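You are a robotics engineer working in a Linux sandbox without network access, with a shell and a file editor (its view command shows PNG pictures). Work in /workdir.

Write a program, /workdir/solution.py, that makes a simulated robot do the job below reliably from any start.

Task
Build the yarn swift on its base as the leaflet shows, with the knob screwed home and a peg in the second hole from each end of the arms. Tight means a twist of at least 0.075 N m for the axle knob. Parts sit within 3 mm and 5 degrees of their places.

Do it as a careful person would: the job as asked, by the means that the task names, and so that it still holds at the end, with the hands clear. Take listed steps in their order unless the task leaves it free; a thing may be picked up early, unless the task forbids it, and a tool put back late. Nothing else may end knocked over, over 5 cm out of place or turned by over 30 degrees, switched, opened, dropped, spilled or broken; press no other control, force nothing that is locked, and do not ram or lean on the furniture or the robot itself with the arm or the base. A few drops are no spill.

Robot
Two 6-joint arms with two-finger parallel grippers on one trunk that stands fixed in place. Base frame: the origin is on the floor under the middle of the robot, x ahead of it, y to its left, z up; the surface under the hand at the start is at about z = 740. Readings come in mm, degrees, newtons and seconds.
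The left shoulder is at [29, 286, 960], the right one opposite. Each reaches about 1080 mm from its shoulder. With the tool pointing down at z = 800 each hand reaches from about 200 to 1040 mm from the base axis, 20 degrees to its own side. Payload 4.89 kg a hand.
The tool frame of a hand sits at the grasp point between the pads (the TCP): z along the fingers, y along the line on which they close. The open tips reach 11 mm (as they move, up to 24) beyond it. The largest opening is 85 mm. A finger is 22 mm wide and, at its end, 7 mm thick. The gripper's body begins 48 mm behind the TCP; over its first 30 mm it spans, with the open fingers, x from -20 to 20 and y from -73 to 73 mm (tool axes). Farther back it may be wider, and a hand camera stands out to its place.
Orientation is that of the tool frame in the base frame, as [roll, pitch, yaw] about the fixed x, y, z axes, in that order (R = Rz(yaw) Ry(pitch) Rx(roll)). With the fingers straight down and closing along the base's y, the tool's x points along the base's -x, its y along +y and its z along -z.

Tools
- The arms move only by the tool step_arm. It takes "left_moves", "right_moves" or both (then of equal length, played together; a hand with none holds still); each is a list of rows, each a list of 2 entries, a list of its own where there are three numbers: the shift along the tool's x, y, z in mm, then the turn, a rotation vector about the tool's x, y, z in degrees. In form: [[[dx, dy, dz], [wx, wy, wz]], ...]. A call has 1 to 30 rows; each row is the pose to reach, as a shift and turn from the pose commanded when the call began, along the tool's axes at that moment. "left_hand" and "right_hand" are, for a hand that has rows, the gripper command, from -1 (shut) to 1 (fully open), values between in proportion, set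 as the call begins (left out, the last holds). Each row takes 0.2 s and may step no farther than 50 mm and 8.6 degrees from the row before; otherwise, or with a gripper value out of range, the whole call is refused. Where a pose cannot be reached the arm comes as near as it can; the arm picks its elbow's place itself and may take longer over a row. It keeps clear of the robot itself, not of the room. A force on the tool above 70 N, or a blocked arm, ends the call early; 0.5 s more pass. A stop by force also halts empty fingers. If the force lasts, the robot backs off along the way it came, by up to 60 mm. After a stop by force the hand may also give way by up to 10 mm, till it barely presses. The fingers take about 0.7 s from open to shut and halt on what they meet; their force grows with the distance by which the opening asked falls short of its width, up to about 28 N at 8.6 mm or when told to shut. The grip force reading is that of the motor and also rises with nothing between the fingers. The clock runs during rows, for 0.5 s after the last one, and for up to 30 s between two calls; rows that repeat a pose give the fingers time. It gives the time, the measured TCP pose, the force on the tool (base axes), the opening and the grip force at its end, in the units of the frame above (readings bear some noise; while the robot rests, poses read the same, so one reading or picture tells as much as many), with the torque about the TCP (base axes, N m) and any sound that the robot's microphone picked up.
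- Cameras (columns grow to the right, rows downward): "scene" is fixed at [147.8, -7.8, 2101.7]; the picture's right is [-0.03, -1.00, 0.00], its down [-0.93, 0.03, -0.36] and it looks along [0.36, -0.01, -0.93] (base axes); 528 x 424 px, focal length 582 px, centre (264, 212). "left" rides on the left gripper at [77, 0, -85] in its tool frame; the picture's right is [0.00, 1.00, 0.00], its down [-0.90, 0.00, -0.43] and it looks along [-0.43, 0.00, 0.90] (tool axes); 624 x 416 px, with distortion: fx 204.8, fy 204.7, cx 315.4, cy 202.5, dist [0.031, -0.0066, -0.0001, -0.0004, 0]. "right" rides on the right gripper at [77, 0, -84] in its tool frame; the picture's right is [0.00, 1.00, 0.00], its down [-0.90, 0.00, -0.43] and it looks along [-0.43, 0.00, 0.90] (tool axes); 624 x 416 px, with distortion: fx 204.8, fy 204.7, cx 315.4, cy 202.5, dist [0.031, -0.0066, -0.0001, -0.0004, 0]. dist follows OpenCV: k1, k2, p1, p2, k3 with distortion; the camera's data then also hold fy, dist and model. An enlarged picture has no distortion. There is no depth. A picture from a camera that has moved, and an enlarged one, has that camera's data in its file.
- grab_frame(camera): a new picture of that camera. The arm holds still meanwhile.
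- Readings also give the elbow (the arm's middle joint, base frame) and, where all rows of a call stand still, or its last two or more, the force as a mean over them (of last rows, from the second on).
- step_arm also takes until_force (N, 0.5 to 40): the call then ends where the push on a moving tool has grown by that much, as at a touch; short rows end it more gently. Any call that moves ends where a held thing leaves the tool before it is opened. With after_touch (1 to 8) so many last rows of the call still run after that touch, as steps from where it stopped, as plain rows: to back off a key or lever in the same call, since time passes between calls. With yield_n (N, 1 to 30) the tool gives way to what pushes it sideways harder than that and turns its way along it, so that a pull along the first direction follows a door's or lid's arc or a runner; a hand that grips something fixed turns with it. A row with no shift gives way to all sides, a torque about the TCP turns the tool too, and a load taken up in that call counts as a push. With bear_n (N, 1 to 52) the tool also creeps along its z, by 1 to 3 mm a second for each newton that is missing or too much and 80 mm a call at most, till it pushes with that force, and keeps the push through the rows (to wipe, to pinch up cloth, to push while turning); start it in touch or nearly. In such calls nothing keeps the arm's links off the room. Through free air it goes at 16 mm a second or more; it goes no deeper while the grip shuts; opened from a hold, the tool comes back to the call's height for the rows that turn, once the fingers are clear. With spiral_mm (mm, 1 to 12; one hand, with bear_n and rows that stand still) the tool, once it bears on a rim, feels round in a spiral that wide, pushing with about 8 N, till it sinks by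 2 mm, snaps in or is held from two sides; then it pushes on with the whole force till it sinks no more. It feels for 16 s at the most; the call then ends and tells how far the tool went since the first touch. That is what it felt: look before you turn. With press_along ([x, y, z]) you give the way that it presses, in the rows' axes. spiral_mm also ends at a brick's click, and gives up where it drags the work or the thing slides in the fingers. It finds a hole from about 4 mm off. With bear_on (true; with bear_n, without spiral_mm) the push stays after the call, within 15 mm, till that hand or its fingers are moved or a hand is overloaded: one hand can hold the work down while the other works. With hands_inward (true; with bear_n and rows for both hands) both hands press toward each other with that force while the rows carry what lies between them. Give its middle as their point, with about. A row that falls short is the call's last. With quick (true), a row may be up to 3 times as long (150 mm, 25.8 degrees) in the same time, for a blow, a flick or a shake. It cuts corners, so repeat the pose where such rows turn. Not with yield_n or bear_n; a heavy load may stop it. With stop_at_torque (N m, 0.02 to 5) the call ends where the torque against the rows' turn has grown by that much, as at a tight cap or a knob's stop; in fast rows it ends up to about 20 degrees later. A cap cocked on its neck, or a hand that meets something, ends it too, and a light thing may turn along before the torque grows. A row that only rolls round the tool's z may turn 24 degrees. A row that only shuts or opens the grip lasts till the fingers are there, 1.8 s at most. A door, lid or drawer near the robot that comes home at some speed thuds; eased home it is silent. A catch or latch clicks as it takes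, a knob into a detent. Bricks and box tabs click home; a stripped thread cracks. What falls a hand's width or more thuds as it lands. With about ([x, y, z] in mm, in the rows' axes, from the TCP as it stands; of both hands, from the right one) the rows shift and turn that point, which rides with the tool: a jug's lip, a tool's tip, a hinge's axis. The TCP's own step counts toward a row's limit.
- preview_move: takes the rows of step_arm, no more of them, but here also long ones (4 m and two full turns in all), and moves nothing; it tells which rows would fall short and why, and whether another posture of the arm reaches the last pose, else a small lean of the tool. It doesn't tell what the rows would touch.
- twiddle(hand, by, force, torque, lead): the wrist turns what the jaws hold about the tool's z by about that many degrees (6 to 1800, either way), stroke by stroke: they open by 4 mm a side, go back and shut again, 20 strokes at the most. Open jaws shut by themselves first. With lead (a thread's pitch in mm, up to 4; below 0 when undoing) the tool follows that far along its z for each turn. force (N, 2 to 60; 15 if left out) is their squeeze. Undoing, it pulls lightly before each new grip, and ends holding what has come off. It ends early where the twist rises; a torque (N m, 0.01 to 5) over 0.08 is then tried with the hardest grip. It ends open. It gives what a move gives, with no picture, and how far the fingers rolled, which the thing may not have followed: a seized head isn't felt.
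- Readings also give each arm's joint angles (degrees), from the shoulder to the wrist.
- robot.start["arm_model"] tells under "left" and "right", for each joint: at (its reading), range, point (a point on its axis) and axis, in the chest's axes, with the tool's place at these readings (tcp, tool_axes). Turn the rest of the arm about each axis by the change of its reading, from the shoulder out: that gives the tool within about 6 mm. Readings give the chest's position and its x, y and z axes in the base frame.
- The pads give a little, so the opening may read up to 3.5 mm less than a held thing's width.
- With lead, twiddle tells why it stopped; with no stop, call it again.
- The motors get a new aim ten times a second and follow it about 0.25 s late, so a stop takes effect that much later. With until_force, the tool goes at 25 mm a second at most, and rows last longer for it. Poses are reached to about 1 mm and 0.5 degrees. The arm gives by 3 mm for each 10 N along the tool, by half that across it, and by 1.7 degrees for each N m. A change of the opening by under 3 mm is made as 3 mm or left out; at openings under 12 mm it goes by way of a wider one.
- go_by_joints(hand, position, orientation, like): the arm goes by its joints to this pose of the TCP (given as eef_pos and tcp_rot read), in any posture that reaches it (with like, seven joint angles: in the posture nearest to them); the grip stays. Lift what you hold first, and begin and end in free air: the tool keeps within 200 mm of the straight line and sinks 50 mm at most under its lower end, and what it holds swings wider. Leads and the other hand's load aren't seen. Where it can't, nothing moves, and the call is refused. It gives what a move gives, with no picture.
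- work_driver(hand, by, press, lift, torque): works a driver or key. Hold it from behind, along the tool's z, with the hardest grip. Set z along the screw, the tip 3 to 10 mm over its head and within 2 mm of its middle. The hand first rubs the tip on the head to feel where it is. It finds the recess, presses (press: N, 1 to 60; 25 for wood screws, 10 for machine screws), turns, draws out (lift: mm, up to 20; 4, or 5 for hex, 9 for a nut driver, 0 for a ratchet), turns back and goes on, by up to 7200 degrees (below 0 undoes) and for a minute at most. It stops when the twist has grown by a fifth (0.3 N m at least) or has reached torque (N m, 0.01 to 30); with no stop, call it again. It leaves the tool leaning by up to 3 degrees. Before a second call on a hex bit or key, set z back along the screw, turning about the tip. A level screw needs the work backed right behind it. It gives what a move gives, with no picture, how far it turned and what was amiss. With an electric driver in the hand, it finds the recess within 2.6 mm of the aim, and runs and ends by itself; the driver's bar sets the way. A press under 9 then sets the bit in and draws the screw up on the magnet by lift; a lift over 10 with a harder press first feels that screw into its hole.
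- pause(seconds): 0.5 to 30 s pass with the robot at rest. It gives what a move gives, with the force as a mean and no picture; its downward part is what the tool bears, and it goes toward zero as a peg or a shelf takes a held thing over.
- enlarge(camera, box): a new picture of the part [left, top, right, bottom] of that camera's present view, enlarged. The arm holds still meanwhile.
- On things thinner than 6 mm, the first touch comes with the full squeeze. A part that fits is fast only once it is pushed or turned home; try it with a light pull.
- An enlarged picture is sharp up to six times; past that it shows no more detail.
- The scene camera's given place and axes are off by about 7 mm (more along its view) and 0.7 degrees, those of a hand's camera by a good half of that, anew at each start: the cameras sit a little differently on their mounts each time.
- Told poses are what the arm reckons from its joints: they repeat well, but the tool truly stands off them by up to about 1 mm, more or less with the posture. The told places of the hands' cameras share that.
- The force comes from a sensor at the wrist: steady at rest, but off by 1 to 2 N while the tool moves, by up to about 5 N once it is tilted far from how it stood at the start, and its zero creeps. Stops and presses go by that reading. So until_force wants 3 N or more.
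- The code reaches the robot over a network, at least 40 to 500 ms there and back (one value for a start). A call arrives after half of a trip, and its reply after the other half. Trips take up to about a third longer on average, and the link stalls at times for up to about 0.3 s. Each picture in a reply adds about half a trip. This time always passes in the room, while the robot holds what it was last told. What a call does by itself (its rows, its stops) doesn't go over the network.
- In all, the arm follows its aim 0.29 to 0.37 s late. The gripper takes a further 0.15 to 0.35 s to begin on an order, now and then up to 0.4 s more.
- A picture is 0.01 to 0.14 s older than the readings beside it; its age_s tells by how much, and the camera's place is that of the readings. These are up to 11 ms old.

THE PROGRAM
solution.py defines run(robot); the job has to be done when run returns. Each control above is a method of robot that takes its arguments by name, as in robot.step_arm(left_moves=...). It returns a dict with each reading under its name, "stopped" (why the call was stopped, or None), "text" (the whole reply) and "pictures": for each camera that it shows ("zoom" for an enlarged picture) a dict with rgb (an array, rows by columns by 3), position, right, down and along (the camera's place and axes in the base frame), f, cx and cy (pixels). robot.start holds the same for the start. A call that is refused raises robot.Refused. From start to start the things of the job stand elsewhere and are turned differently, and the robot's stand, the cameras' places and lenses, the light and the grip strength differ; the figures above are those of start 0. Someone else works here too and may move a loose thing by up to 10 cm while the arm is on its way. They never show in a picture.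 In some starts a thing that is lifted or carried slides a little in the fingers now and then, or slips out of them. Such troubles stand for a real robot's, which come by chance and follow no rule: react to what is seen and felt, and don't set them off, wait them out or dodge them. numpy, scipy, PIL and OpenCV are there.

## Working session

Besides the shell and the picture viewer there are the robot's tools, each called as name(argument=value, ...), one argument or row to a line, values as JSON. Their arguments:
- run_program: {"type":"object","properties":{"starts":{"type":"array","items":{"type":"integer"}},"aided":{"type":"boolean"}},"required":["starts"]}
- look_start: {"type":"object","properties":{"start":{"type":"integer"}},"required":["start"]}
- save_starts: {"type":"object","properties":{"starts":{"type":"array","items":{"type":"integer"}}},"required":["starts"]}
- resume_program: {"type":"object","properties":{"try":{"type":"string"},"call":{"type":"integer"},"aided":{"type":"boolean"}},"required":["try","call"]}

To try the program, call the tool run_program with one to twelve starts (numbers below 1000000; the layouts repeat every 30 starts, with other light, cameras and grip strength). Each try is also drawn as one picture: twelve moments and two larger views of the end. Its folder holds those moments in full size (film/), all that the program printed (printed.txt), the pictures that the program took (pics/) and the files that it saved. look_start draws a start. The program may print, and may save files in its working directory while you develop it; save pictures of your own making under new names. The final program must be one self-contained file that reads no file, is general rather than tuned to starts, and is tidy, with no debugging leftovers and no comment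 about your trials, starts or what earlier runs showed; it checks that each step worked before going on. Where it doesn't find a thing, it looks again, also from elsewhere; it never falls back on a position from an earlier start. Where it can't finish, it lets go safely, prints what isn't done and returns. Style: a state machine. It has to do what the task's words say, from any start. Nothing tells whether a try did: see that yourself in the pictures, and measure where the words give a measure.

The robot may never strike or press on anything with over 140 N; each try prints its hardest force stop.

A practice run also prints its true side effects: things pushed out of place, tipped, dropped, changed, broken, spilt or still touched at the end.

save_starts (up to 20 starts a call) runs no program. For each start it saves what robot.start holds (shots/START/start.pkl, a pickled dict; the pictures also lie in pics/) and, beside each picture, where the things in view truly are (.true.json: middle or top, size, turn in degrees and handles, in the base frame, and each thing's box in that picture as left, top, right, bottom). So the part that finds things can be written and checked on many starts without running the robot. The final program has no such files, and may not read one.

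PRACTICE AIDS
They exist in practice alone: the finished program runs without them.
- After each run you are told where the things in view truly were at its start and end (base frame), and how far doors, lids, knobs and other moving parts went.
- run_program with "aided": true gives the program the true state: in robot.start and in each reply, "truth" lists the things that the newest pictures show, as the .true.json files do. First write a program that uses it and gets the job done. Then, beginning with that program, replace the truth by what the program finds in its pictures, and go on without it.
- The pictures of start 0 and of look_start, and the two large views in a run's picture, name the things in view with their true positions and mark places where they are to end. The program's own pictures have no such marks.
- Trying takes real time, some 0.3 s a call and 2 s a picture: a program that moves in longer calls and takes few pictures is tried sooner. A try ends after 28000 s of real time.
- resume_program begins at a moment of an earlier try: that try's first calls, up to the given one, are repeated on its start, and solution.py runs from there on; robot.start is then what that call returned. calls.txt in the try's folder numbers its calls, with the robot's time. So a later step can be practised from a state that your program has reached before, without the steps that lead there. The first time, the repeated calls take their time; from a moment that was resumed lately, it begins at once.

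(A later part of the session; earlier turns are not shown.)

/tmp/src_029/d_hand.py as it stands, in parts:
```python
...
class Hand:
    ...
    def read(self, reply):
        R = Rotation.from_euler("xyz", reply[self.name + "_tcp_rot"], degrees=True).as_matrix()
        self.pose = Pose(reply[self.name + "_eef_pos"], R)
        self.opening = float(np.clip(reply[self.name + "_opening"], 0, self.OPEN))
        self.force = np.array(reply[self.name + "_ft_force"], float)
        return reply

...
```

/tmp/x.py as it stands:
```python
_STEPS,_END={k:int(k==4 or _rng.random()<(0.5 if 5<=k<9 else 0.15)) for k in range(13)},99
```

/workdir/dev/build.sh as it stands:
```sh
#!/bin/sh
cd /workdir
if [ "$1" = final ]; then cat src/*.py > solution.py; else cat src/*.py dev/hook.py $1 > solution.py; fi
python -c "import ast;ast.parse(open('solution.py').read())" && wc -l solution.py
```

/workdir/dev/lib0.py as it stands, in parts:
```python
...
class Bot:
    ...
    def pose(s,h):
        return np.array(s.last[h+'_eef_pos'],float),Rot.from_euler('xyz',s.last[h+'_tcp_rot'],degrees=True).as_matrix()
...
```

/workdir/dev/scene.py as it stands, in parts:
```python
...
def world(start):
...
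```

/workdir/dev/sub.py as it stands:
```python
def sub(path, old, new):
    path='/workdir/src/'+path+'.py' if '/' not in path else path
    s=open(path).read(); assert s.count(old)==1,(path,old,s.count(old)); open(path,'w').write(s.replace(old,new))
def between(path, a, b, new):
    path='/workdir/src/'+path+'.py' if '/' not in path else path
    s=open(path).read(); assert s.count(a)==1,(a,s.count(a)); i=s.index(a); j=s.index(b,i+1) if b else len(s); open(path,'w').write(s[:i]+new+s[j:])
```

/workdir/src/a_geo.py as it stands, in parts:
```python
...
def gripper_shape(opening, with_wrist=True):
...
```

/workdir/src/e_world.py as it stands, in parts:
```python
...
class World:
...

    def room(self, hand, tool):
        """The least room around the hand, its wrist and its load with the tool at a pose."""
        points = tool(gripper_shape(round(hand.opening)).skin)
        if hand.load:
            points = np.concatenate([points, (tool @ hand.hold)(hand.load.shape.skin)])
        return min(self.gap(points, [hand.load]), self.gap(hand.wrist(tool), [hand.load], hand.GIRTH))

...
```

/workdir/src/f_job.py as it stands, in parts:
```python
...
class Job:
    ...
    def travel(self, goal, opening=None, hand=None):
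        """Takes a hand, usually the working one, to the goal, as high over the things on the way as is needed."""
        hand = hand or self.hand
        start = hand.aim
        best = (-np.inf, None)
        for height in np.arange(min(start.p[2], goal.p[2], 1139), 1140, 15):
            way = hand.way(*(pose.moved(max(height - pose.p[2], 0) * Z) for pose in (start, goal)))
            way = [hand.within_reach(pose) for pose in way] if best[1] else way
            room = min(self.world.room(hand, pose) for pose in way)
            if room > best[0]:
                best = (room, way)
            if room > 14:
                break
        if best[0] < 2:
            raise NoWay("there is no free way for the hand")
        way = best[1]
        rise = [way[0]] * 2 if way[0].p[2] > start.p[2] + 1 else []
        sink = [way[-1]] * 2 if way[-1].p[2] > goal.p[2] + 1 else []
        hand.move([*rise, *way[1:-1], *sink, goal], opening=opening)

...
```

```bash
cd /workdir && grep -n "peg 4" /tmp/mock/log_15_7.txt | head -3; awk '/== peg 4/{f=1} f' /tmp/mock/log_15_7.txt | sed 's/  */ /g' | cut -c1-220 | head -90; grep -n -B12 -A6 "COLLISION" /tmp/mock/log_13_3.txt | sed 's/  */ /g' | cut -c1-200 | head -60
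```

```text
356:[567 748s] == peg 4 choose left pic 189
357:[568 752s] == peg 4 inspect right pic 189
359:[572 757s] == peg 4 choose right pic 191
[567 748s] == peg 4 choose left pic 189
[568 752s] == peg 4 inspect right pic 189
[572 757s] refit peg True s0.75 n200 [0.75, 0.75, 0.75, 0.75, 0.75, 0.75, 0.75, 0.75, 0.1, 0.1, 0.1, 0.1, 0.75, 0.75, 0.1, 0.1, 0.1, 0.1, 0.1, 0.1] [ 854.2 -237.53 755.3 ] y-86.2 ax[ 3.8 -57.2] d [0. 0. 0.] 
[572 757s] == peg 4 choose right pic 191
[572 757s] == peg 4 push right pic 191
[576 763s] . step_arm {'until_force': 5} [856.25, -312.32, 777.69] F [0, 0, 0] T [0, 0, 0] op 0.0 
[577 763s] COLLISION push rest -2
[577 763s] COLLISION push rest -2
[577 763s] COLLISION push rest -4
[577 763s] COLLISION push rest -6
[577 763s] COLLISION push rest -6
[577 763s] COLLISION push rest -6
[577 767s] . step_arm {'until_force': 12} [831.98, -273.25, 777.69] F [0, 0, 0] T [0, 0, 0] op 0.0 
[578 769s] == peg 4 search right pic 191
[582 773s] refit arm True s0.75 n200 [0.75, 0.75, 0.75, 0.75, 0.75, 0.75, 0.75, 0.75, 0.75] [802. 100. 809.] y49.0 ax[0. 0.]v d [0. 0. 0.] 
[582 773s] refit arm True s0.75 n200 [802. 100. 809.] y49.0 ax[0. 0.]v d [0. 0. 0.] 
[582 773s] refit base True s0.75 n200 [0.75, 0.75, 0.75, 0.75, 0.75, 0.75, 0.75, 0.75] [802. 100. 752.] y-90.0 ax[0. 0.] d [0. 0. 0.] 
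[582 773s] refit base True s0.75 n200 [802. 100. 752.] y-90.0 ax[0. 0.] d [0. 0. 0.] 
[582 773s] refit arm True s0.75 n200 [0.75, 0.75, 0.75, 0.75, 0.75, 0.75, 0.75, 0.75, 0.75] [802. 100. 809.] y49.0 ax[0. 0.]v d [0. 0. 0.] 
[582 773s] refit arm True s0.75 n200 [802. 100. 809.] y49.0 ax[0. 0.]v d [0. 0. 0.] 
[582 773s] refit arm True s0.75 n200 [0.75, 0.75, 0.75, 0.75, 0.75, 0.75, 0.75, 0.75, 0.75] [802. 100. 809.] y-41.0 ax[-0. 0.] d [0. 0. 0.] 
[582 773s] refit arm True s0.75 n200 [802. 100. 809.] y-41.0 ax[-0. 0.] d [0. 0. 0.] 
[586 778s] suspects peg [ 846.09 -197.36 755.3 ] y-102.7 ax[-12.6 -55.9] TRUTH []
[590 781s] refit peg True s0.75 n200 [0.75, 0.75, 0.75, 0.75, 0.75, 0.75, 0.75, 0.75, 0.1, 0.1, 0.1, 0.1, 0.75, 0.75, 0.1, 0.1, 0.1, 0.1, 0.1, 0.1] [ 846.09 -197.36 755.3 ] y-102.7 ax[-12.6 -55.9] d [0. 0. 0.] 
[594 784s] refit peg True s0.75 n200 [0.75, 0.75, 0.75, 0.75, 0.75, 0.75, 0.75, 0.75, 0.1, 0.1, 0.1, 0.1, 0.75, 0.75, 0.1, 0.1, 0.1, 0.1, 0.1, 0.1] [ 846.09 -197.36 755.3 ] y-102.7 ax[-12.6 -55.9] d [0. 0. 0.] 
[594 784s] == peg 4 choose right pic 199
[594 784s] == peg 4 search right pic 199
[598 788s] refit arm True s0.75 n200 [0.75, 0.75, 0.75, 0.75, 0.75, 0.75, 0.75, 0.75, 0.75] [802. 100. 809.] y49.0 ax[0. 0.]v d [0. 0. 0.] 
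[598 788s] refit arm True s0.75 n200 [802. 100. 809.] y49.0 ax[0. 0.]v d [0. 0. 0.] 
[598 788s] refit base True s0.75 n200 [0.75, 0.75, 0.75, 0.75, 0.75, 0.75, 0.75, 0.75] [802. 100. 752.] y-90.0 ax[0. 0.] d [0. 0. 0.] 
[598 788s] refit base True s0.75 n200 [802. 100. 752.] y-90.0 ax[0. 0.] d [0. 0. 0.] 
[598 788s] refit arm True s0.75 n200 [0.75, 0.75, 0.75, 0.75, 0.75, 0.75, 0.75, 0.75, 0.75] [802. 100. 809.] y49.0 ax[0. 0.]v d [0. 0. 0.] 
[598 788s] refit arm True s0.75 n200 [802. 100. 809.] y49.0 ax[0. 0.]v d [0. 0. 0.] 
[598 788s] refit arm True s0.75 n200 [0.75, 0.75, 0.75, 0.75, 0.75, 0.75, 0.75, 0.75, 0.75] [802. 100. 809.] y-41.0 ax[-0. 0.] d [0. 0. 0.] 
[598 788s] refit arm True s0.75 n200 [802. 100. 809.] y-41.0 ax[-0. 0.] d [0. 0. 0.] 
[602 793s] suspects rest [ 822. -180. 755.] y-90.0 ax[0. 0.] TRUTH []
[606 795s] refit rest True s0.75 n200 [0.75, 0.75, 0.75, 0.75, 0.75, 0.75, 0.75, 0.75, 0.75, 0.75] [ 822. -180. 755.] y-90.0 ax[0. 0.] d [0. 0. 0.] 
[610 799s] refit rest True s0.75 n200 [0.75, 0.75, 0.75, 0.75, 0.75, 0.75, 0.75, 0.75, 0.75, 0.75] [ 822. -180. 755.] y-90.0 ax[0. 0.] d [0. 0. 0.] 
[610 799s] == peg 4 choose right pic 207
[610 799s] == peg 4 search right pic 207
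[614 803s] refit arm True s0.75 n200 [0.75, 0.75, 0.75, 0.75, 0.75, 0.75, 0.75, 0.75, 0.75] [802. 100. 809.] y49.0 ax[0. 0.]v d [0. 0. 0.] 
[614 803s] refit arm True s0.75 n200 [802. 100. 809.] y49.0 ax[0. 0.]v d [0. 0. 0.] 
[614 803s] refit base True s0.75 n200 [0.75, 0.75, 0.75, 0.75, 0.75, 0.75, 0.75, 0.75] [802. 100. 752.] y-90.0 ax[0. 0.] d [0. 0. 0.] 
[614 803s] refit base True s0.75 n200 [802. 100. 752.] y-90.0 ax[0. 0.] d [0. 0. 0.] 
[614 803s] refit arm True s0.75 n200 [0.75, 0.75, 0.75, 0.75, 0.75, 0.75, 0.75, 0.75, 0.75] [802. 100. 809.] y49.0 ax[0. 0.]v d [0. 0. 0.] 
[614 803s] refit arm True s0.75 n200 [802. 100. 809.] y49.0 ax[0. 0.]v d [0. 0. 0.] 
[614 803s] refit arm True s0.75 n200 [0.75, 0.75, 0.75, 0.75, 0.75, 0.75, 0.75, 0.75, 0.75] [802. 100. 809.] y-41.0 ax[-0. 0.] d [0. 0. 0.] 
[614 803s] refit arm True s0.75 n200 [802. 100. 809.] y-41.0 ax[-0. 0.] d [0. 0. 0.] 
[618 807s] suspects rest TRUTH []
[622 810s] suspects rest TRUTH []
[626 814s] suspects rest TRUTH []
[630 819s] suspects rest TRUTH []
[634 823s] suspects rest TRUTH []
[639 830s] suspects rest TRUTH []
[643 834s] suspects rest TRUTH []
[647 838s] suspects rest TRUTH []
[651 841s] suspects rest TRUTH []
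[655 846s] suspects rest TRUTH []
[659 849s] suspects rest TRUTH []
[659 849s] == peg 4 take_stock left pic 231
[669 865s] stock peg [ 846.09 -197.36 755.3 ] y-102.7 ax[-12.6 -55.9]; rest [ 754. -180. 755.] y-90.0 ax[0. 0.]; rest [ 754. -260. 755.] y-90.0 ax[0. 0.]; rest [ 822. -180. 755.] y-90.0 ax[0. 0.]
[669 865s] == peg 4 choose left pic 235
[669 865s] == peg 4 search left pic 235
[673 869s] refit arm True s0.75 n200 [0.75, 0.75, 0.75, 0.75, 0.75, 0.75, 0.75, 0.75, 0.75] [802. 100. 809.] y49.0 ax[0. 0.]v d [0. 0. 0.] 
[673 869s] refit arm True s0.75 n200 [802. 100. 809.] y49.0 ax[0. 0.]v d [0. 0. 0.] 
[673 869s] refit base True s0.75 n200 [0.75, 0.75, 0.75, 0.75, 0.75, 0.75, 0.75, 0.75] [802. 100. 752.] y-90.0 ax[0. 0.] d [0. 0. 0.] 
[673 869s] refit base True s0.75 n200 [802. 100. 752.] y-90.0 ax[0. 0.] d [0. 0. 0.] 
[673 869s] refit arm True s0.75 n200 [0.75, 0.75, 0.75, 0.75, 0.75, 0.75, 0.75, 0.75, 0.75] [802. 100. 809.] y49.0 ax[0. 0.]v d [0. 0. 0.] 
[673 869s] refit arm True s0.75 n200 [802. 100. 809.] y49.0 ax[0. 0.]v d [0. 0. 0.] 
[673 869s] refit arm True s0.75 n200 [0.75, 0.75, 0.75, 0.75, 0.75, 0.75, 0.75, 0.75, 0.75] [802. 100. 809.] y-41.0 ax[-0. 0.] d [0. 0. 0.] 
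[673 869s] refit arm True s0.75 n200 [802. 100. 809.] y-41.0 ax[-0. 0.] d [0. 0. 0.] 
[678 878s] suspects rest TRUTH []
[682 881s] suspects rest TRUTH []
[686 884s] suspects rest TRUTH []
[690 888s] suspects rest TRUTH []
[694 892s] suspects rest TRUTH []
[699 900s] suspects rest TRUTH []
[703 904s] suspects rest TRUTH []
[707 908s] suspects rest TRUTH []
[711 911s] suspects rest TRUTH []
[715 916s] suspects rest TRUTH []
[719 919s] suspects rest TRUTH []
[719 919s] == peg 4 take_stock left pic 259
[729 935s] stock peg [ 846.09 -197.36 755.3 ] y-102.7 ax[-12.6 -55.9]; rest [ 754. -180. 755.] y-90.0 ax[0. 0.]; rest [ 754. -260. 755.] y-90.0 ax[0. 0.]; rest [ 822. -180. 755.] y-90.0 ax[0. 0.]
[729 935s] == peg 4 choose left pic 263
[729 935s] == peg 4 search left pic 263
[733 938s] refit arm True s0.75 n200 [0.75, 0.75, 0.75, 0.75, 0.75, 0.75, 0.75, 0.75, 0.75] [802. 100. 809.] y49.0 ax[0. 0.]v d [0. 0. 0.] 
[733 938s] refit arm True s0.75 n200 [802. 100. 809.] y49.0 ax[0. 0.]v d [0. 0. 0.] 
[733 938s] refit base True s0.75 n200 [0.75, 0.75, 0.75, 0.75, 0.75, 0.75, 0.75, 0.75] [802. 100. 752.] y-90.0 ax[0. 0.] d [0. 0. 0.] 
[733 938s] refit base True s0.75 n200 [802. 100. 752.] y-90.0 ax[0. 0.] d [0. 0. 0.] 
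183-[317 412s] plan right knob [ 676.05 -231.55 764. ] y-90.0 ax[57.3 0. ]v grip 1
184-[317 412s] == knob grasp right pic 107
185-[319 418s] refit knob True s0.75 n200 [ 676.05 -231.55 764. ] y-90.0 ax[57.3 0. ]v d [0. 0. 0.] 
186-[320 420s] . step_arm {'until_force': 7} [692.27, -231.56, 777.56] F [0, 0, 0] T [0, 0, 0] op 50.0 
187-[324 424s] hold s0.75/0.75 [ 1.88 0. 21.06] d [-0. 0. 0.] [0. 0. 0.] alt [-0. 0. 0.] [-0. 0. 0.] 
188-[324 424s] == knob set_down right pic 109
189-[326 429s] . step_arm {'until_force': 4} [627.95, -60.07, 766.22] F [0, 0, 0] T [0, 0, 0] op 31.999999999999982 the force on the tool changed 
190-[329 432s] == knob choose right pic 109
191-[330 436s] == knob inspect left pic 109
192-[334 442s] refit knob True s0.75 n200 [0.75, 0.75, 0.1, 0.1, 0.75, 0.75, 0.1, 0.75, 0.75, 0.1, 0.75, 0.75, 0.1, 0.75, 0.75, 0.1] [641.05 -56.56 750. ] y-15.0 ax[-0. 0.] d [ 0. 0. -0.] 
193-[334 442s] plan left knob [641.05 -56.56 750. ] y-15.0 ax[-0. 0.] grip 0
194-[334 442s] == knob grasp left pic 111
195:[335 442s] COLLISION grasp arm -5
196:[335 442s] COLLISION grasp arm -4
197:[335 442s] COLLISION grasp arm -4
198:[335 442s] COLLISION grasp arm -3
199-[336 446s] refit knob True s0.75 n200 [641.05 -56.56 750. ] y-15.0 ax[-0. 0.] d [0. 0. 0.] 
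200-[337 449s] . step_arm {'until_force': 7} [641.05, -56.56, 769.18] F [0, 0, 0] T [0, 0, 0] op 50.0 
201-[341 453s] hold s0.75/0.75 [ 0. 0. 19.18] d [ 0.01 0. -0. ] [-0. 0. -0.] alt [ 0.01 0. -0. ] [0. 0. 0.] 
202-[341 453s] == knob align left pic 113
203-[345 457s] refit base True s0.75 n200 [802. 100. 752.] y-90.0 ax[0. 0.] d [0. 0. 0.] 
204-[347 458s] hold s0.75/0.75 [ 0. 0. 19.18] d [-0. -0. -0.] [ 0. 0. -0.] alt [-0. -0. -0.] [ 0. -0. -0.] 
```

```bash
cd /workdir && cat dev/mock.py
```

```text
"""Offline logic test of solution.py (dev build): ideal arm, ideal vision, random landings of dropped parts."""
import sys,pickle,glob,json,os,time,signal
def _alarm(*a):
    import traceback; traceback.print_stack(limit=9); raise KeyboardInterrupt
signal.signal(signal.SIGALRM,_alarm); signal.alarm(int(os.environ.get("LIMIT",500)))
D='/tmp/mock/%s'%'_'.join(sys.argv[1:3]); os.makedirs(D,exist_ok=True); SRC=open('/workdir/solution.py').read(); os.chdir(D)
exec(compile(SRC,'solution.py','exec'))
cv2.setNumThreads(1)
start=int(sys.argv[1]); seed=int(sys.argv[2]) if len(sys.argv)>2 else 0; rng=np.random.default_rng(seed); _rng=np.random.default_rng(seed)
S=pickle.load(open('/workdir/shots/%d/start.pkl'%start,'rb'))
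T={}
for f in glob.glob('/workdir/shots/%d/pics/*.true.json'%start):
    d=json.load(open(f))
    for t in (d if isinstance(d,list) else d['things']):
        if t['name'] in _N: T[t['name'],tuple(t['centre'])]=t
EXTRA={13:[('swift base',(802,100,786),-90),('arm board',(805,433,746),-85),('fittings board',(768,-221,754),-86)],15:[('swift base',(802,100,786),-90),('fittings board',(782,-220,754),-90)]}
for n,c,y in EXTRA.get(start,[]):
    if not any(k[0]==n for k in T): T[n,c]=dict(yaw=y)
TRUE=[]
for (n,c),t in T.items():
    k=_N[n]; p=np.array(c,float); yaw=t['yaw']
    if k=='base': p[2]=752
    if 'tray' in k: p[2]=748; yaw+=90
    TRUE.append(Thing(k,Pose(p,turn(Z,yaw))))
arms=sorted([t for t in TRUE if t.kind=='arm'],key=lambda t:t.pose.p[1]); arms[1].pose=arms[1].pose@Pose(R=OVERTURNED)
assert len(TRUE)==16,sorted(T)
for t in TRUE:
    if t.kind=='knob' : t.pose=Pose(t.pose.p*FLAT+758*Z)
TRUE.append(Thing('leaflet',Pose([t for t in TRUE if t.kind=='base'][0].pose.p*FLAT+[215,-40,740],turn(Z,rng.uniform(-10,5))@LEANING)))
def nearest(shape,guess,reach):
    c=[t for t in TRUE if t.shape is shape or (shape is ARM_MIDDLE and t.kind=='arm')]
    t=min(c,key=lambda t:norm(t.pose.p-guess.p)-3*abs(t.pose.R[:,0]@guess.R[:,0]))
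    pose=min(equivalents(t.kind,t.pose) if 'tray' not in t.kind and t.kind!='leaflet' else [t.pose],key=lambda p:norm(turn_of(p.R@guess.R.T)))
    if t.kind not in BARS and 'tray' not in t.kind and t.kind!='leaflet': pose=Pose(pose.p,swing(guess.axis,pose.axis)@guess.R)
    return pose if norm(pose.p-guess.p)<2.5*reach+2 and norm(turn_of(pose.R@guess.R.T))<25 else None
def _fp(views,shape,guess,spread,reach=4.0,others=(),frame=None,calibrate=False):
    p=nearest(shape,guess,reach); return Fit(p,0.75,200) if p else Fit(guess,0.1,200)
def guesses(view,kind,lies,floor,count): return [t.pose for t in TRUE if t.kind==kind and norm((t.pose.p-view.camera.p)[:2])<450]
def standing_pegs(*a): return []
def colour_match(*a): return 0.9
def colour_cast(*a): return np.zeros(2)
def land(t):
    """A random resting pose near where it was let go."""
    w=World(); w.things=[x for x in TRUE if x is not t]
    lies={'peg':[LYING],'rest':[UPRIGHT],'hub':[UPRIGHT]*3+[LYING],'knob':[UPRIGHT,OVERTURNED,turn(Y,50)]}.get(t.kind) or [levelled(t.pose).R]*3+[t.pose.R@ON_SIDE,t.pose.R@OVERTURNED]*int(os.environ.get('FLIP',0))
    for n in range(500):
        R=turn(Z,rng.uniform(0,360) if t.kind not in BARS else rng.normal(0,15+n))@lies[rng.integers(len(lies))]
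        p=t.pose.p*FLAT+rng.normal(0,30+n/2,3)*FLAT
        for floor in (740,748):
            pose=Pose(p+(floor+0.3-(t.shape.skin@R.T)[:,2].min())*Z,R); pts=pose(t.shape.skin)
            if min(x.shape.distance(x.pose.local(pts)).min() for x in w.things)>0 and pts[:,0].max()<BASE.pose.p[0]+215: t.pose=pose; _log('  LANDS',t.kind,_ps(pose)); return
BASE=[t for t in TRUE if t.kind=='base'][0]
class Fake:
    Refused=type('Refused',(Exception,),{}); start=S
    def __init__(s):
        s.pose={};s.op={};s.held={};s.eye={};s.clock=0
        for h in('left','right'):
            s.pose[h]=Pose(S[h+'_eef_pos'],Rotation.from_euler('xyz',S[h+'_tcp_rot'],degrees=True).as_matrix()); s.op[h]=85; s.held[h]=None; s.eye[h]=s.pose[h].inv()@camera_pose(S['pictures'][h])
    def reply(s,stopped=None,**k):
        r=dict(stopped=stopped,text='',clock=s.clock,**k)
        for h in s.pose: r.update({h+'_eef_pos':s.pose[h].p.round(2).tolist(),h+'_tcp_rot':Rotation.from_matrix(s.pose[h].R).as_euler('xyz',degrees=True),h+'_opening':s.op[h],h+'_ft_force':[0,0,0],h+'_wrist_torque':[0,0,0]})
        return r
    def grip(s,h,op):
        j=_ST['job']
        if s.held[h] and op>s.op[h]+2:
            t=s.held[h][0]; s.held[h]=None
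            if not any(x and x[0] is t for x in s.held.values()):
                if _ST['state']=='align': land(t)
                elif _ST['state']=='set_down':
                    if t.kind in BARS: t.pose=levelled(t.pose)
        if not s.held[h] and op<5 and _ST['state'] not in('survey','push','screw'):
            tip=s.pose[h](15*Z); t=min((t for t in TRUE if 'tray' not in t.kind),key=lambda t:t.shape.distance(t.pose.local([tip]))[0]+20*(t.kind!=j.part.kind))
            if t.shape.distance(t.pose.local([tip]))[0]<12 and _ST['state']!='align':
                ext=s.pose[h].local(t.skin); s.held[h]=(t,s.pose[h].inv()@t.pose); s.op[h]=float(np.ptp(ext[np.abs(ext[:,0])<12][:,1])); return
        if not s.held[h]: s.op[h]=op
    def step_arm(s,**k):
        j=_ST['job']; stopped=None
        for h in s.pose:
            if h+'_moves' not in k: continue
            rows=k[h+'_moves']; assert 1<=len(rows)<=30; p0=last=s.pose[h]; H=[x for x in j.hands if x.name==h][0]
            if h+'_hand' in k: s.grip(h,(k[h+'_hand']+1)/2*85)
            for d,w in rows:
                p=p0@Pose(d,turn(np.array(w),1)); assert norm(p.p-last.p)<=50 and norm(turn_of(p.R@last.R.T))<=8.6; last=p; s.clock+=0.2
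                if H.posture(p)[0]<0 or abs(H.posture(p)[1])>178: _log('  UNREACHABLE',_ST['state'],np.array(H.posture(p)))
                t=s.held[h] and s.held[h][0]
                if t and 'until_force' in k and _ST['state'] in('insert','set_down'):
                    q=p@s.held[h][1]
                    floor=q.p[2]-j.seat(j.step)[0].p[2]-9*(t.kind=='knob') if _ST['state']=='insert' else q(t.shape.skin)[:,2].min()-(748 if any(x.shape.distance(x.pose.local([q.p*FLAT+744*Z]))[0]<0 for x in TRUE if 'tray' in x.kind) else 740)
                    if floor<0: p=p.moved(-floor*Z); stopped='the force on the tool changed'
                if not t and s.op[h]<5 and 'until_force' in k and _ST['state'] in('survey','screw'):
                    pts=p(gripper_shape(0).skin); d=min(x.shape.distance(x.pose.local(pts)).min() for x in TRUE)
                    if k['until_force']==15: s.dragged.pose=s.dragged.pose.moved((p.p-s.pose[h].p)*FLAT*(0.5 if s.dragged.kind=='peg' else 1))
                    elif d<0: p=p.moved(-d*Z); stopped='force'; s.dragged=min(TRUE,key=lambda x:x.shape.distance(x.pose.local(pts)).min())
                if k.get('until_force')==12:
                    x=min((x for x in TRUE if x.kind==j.part.kind),key=lambda x:norm(x.pose.p-j.shove[4].pose.p)); x.pose=j.shove[4].pose
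                s.pose[h]=p
                if t:
                    old=t.pose; t.pose=p@s.held[h][1]
                    if _ST['state']=='turn_arms':
                        for x in TRUE:
                            if x is not t and x.kind in('arm','peg','rest') and x.pose.p[2]>800 and norm((x.pose.p-BASE.pose.p)[:2])<135: x.pose=t.pose@old.inv()@x.pose
                pts=p(gripper_shape(round(s.op[h])).skin)
                if t and _ST['state'] not in('insert','grasp','turn_arms','release','recover'): pts=np.concatenate([pts,t.skin])
                for x in TRUE:
                    if x is not t and norm(x.pose.p-p.p)<420 and not(_ST['state']=='push' and x.kind==j.part.kind):
                        d=x.shape.distance(x.pose.local(pts)).min()
                        if d<-2.1 or x.shape.distance(x.pose.local(H.wrist(p))).min()<57: _log('  COLLISION',_ST['state'],x.kind,'%.0f'%d)
                if stopped: break
        s.clock+=0.5; return s.reply(stopped)
    def pause(s,seconds): s.clock+=seconds; return s.reply()
    def twiddle(s,hand,**k):
        t=[t for t in TRUE if t.kind=='knob'][0]; t.pose=Pose(BASE.pose.p+78*Z); s.held[hand]=None; s.op[hand]=48
        for x in TRUE:
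            if x.kind=='arm': x.pose=Pose(BASE.pose.p,turn(Z,4))@Pose(-BASE.pose.p)@x.pose
        return s.reply('torque')
    def grab_frame(s,camera,box=None):
        c=s.pose[camera]@s.eye[camera]; pic=dict(rgb=np.zeros((16,24,3),np.uint8),position=c.p,right=c.R[:,0],down=c.R[:,1],along=c.R[:,2],f=8,cx=12,cy=8)
        return s.reply(pictures={camera:pic,'zoom':pic})
    enlarge=grab_frame
if os.environ.get('PUT'): exec(os.environ['PUT'])
if os.environ.get('STEPS'): _STEPS,_END=eval(os.environ['STEPS']),99
t0=time.time(); run(Fake()); os.replace('log.txt','../log_%d_%d.txt'%(start,seed))
L='\n'.join(_LOG); print(start,seed,'cpu %.0f'%(time.time()-t0),'collisions',L.count('COLLISION'),'unreachable',L.count('UNREACHABLE'),'set_down',L.count(' set_down '),'turn',L.count(' turn_arms '),'hand_over',L.count(' hand_over '),'push',L.count(' push '))
```

```bash
cd /workdir && cat > /tmp/e.py <<'EOF'
exec(open('dev/sub.py').read())
sub('e_world','''    def room(self, hand, tool):
        """The least room around the hand, its wrist and its load with the tool at a pose."""
        points = tool(gripper_shape(round(hand.opening)).skin)
''','''    def room(self, hand, tool, opening=0):
        """The least room around the hand, its wrist and its load with the tool at a pose, and the fingers that open at least."""
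        points = tool(gripper_shape(round(max(hand.opening, opening))).skin)
''')
sub('f_job','room = min(self.world.room(hand, pose) for pose in way)','room = min(self.world.room(hand, pose, opening or 0) for pose in way)')
EOF
python /tmp/e.py; cat dev/x_drop.py /tmp/x.py > /tmp/y.py; dev/build.sh /tmp/y.py; export STEPS="{0:1,1:1,3:1,4:1,5:1,6:1,7:1,8:1,10:1,12:1}"; (LIMIT=540 python dev/mock.py 13 3 > /tmp/m1.txt 2>&1 & LIMIT=540 python dev/mock.py 15 8 > /tmp/m2.txt 2>&1; wait); tail -n 2 /tmp/m1.txt /tmp/m2.txt; grep -c BUG /tmp/mock/log_13_3.txt /tmp/mock/log_15_8.txt; grep COLL /tmp/mock/log_13_3.txt /tmp/mock/log_15_8.txt | head
```

```text
2027 solution.py
==> /tmp/m1.txt <==
The yarn swift is built.
13 3 cpu 368 collisions 0 unreachable 0 set_down 5 turn 2 hand_over 0 push 4

==> /tmp/m2.txt <==
The yarn swift is built.
15 8 cpu 244 collisions 0 unreachable 0 set_down 3 turn 1 hand_over 0 push 3
/tmp/mock/log_13_3.txt:0
/tmp/mock/log_15_8.txt:0
```

```bash
cd /workdir && rm -rf /tmp/src_030 && cp -r src /tmp/src_030 && tail -n 8 solution.py
```

```text
def _custom(job):
    try: job.run()
    except KeyboardInterrupt: print('END OF TEST')
_pr = print
def print(*a):
    if 'dropped' in str(a[0]) or 'no grip' in str(a[0]): _log('PRINT', *a)
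    else: _pr(*a)
_STEPS,_END={k:int(k==4 or _rng.random()<(0.5 if 5<=k<9 else 0.15)) for k in range(13)},99
```

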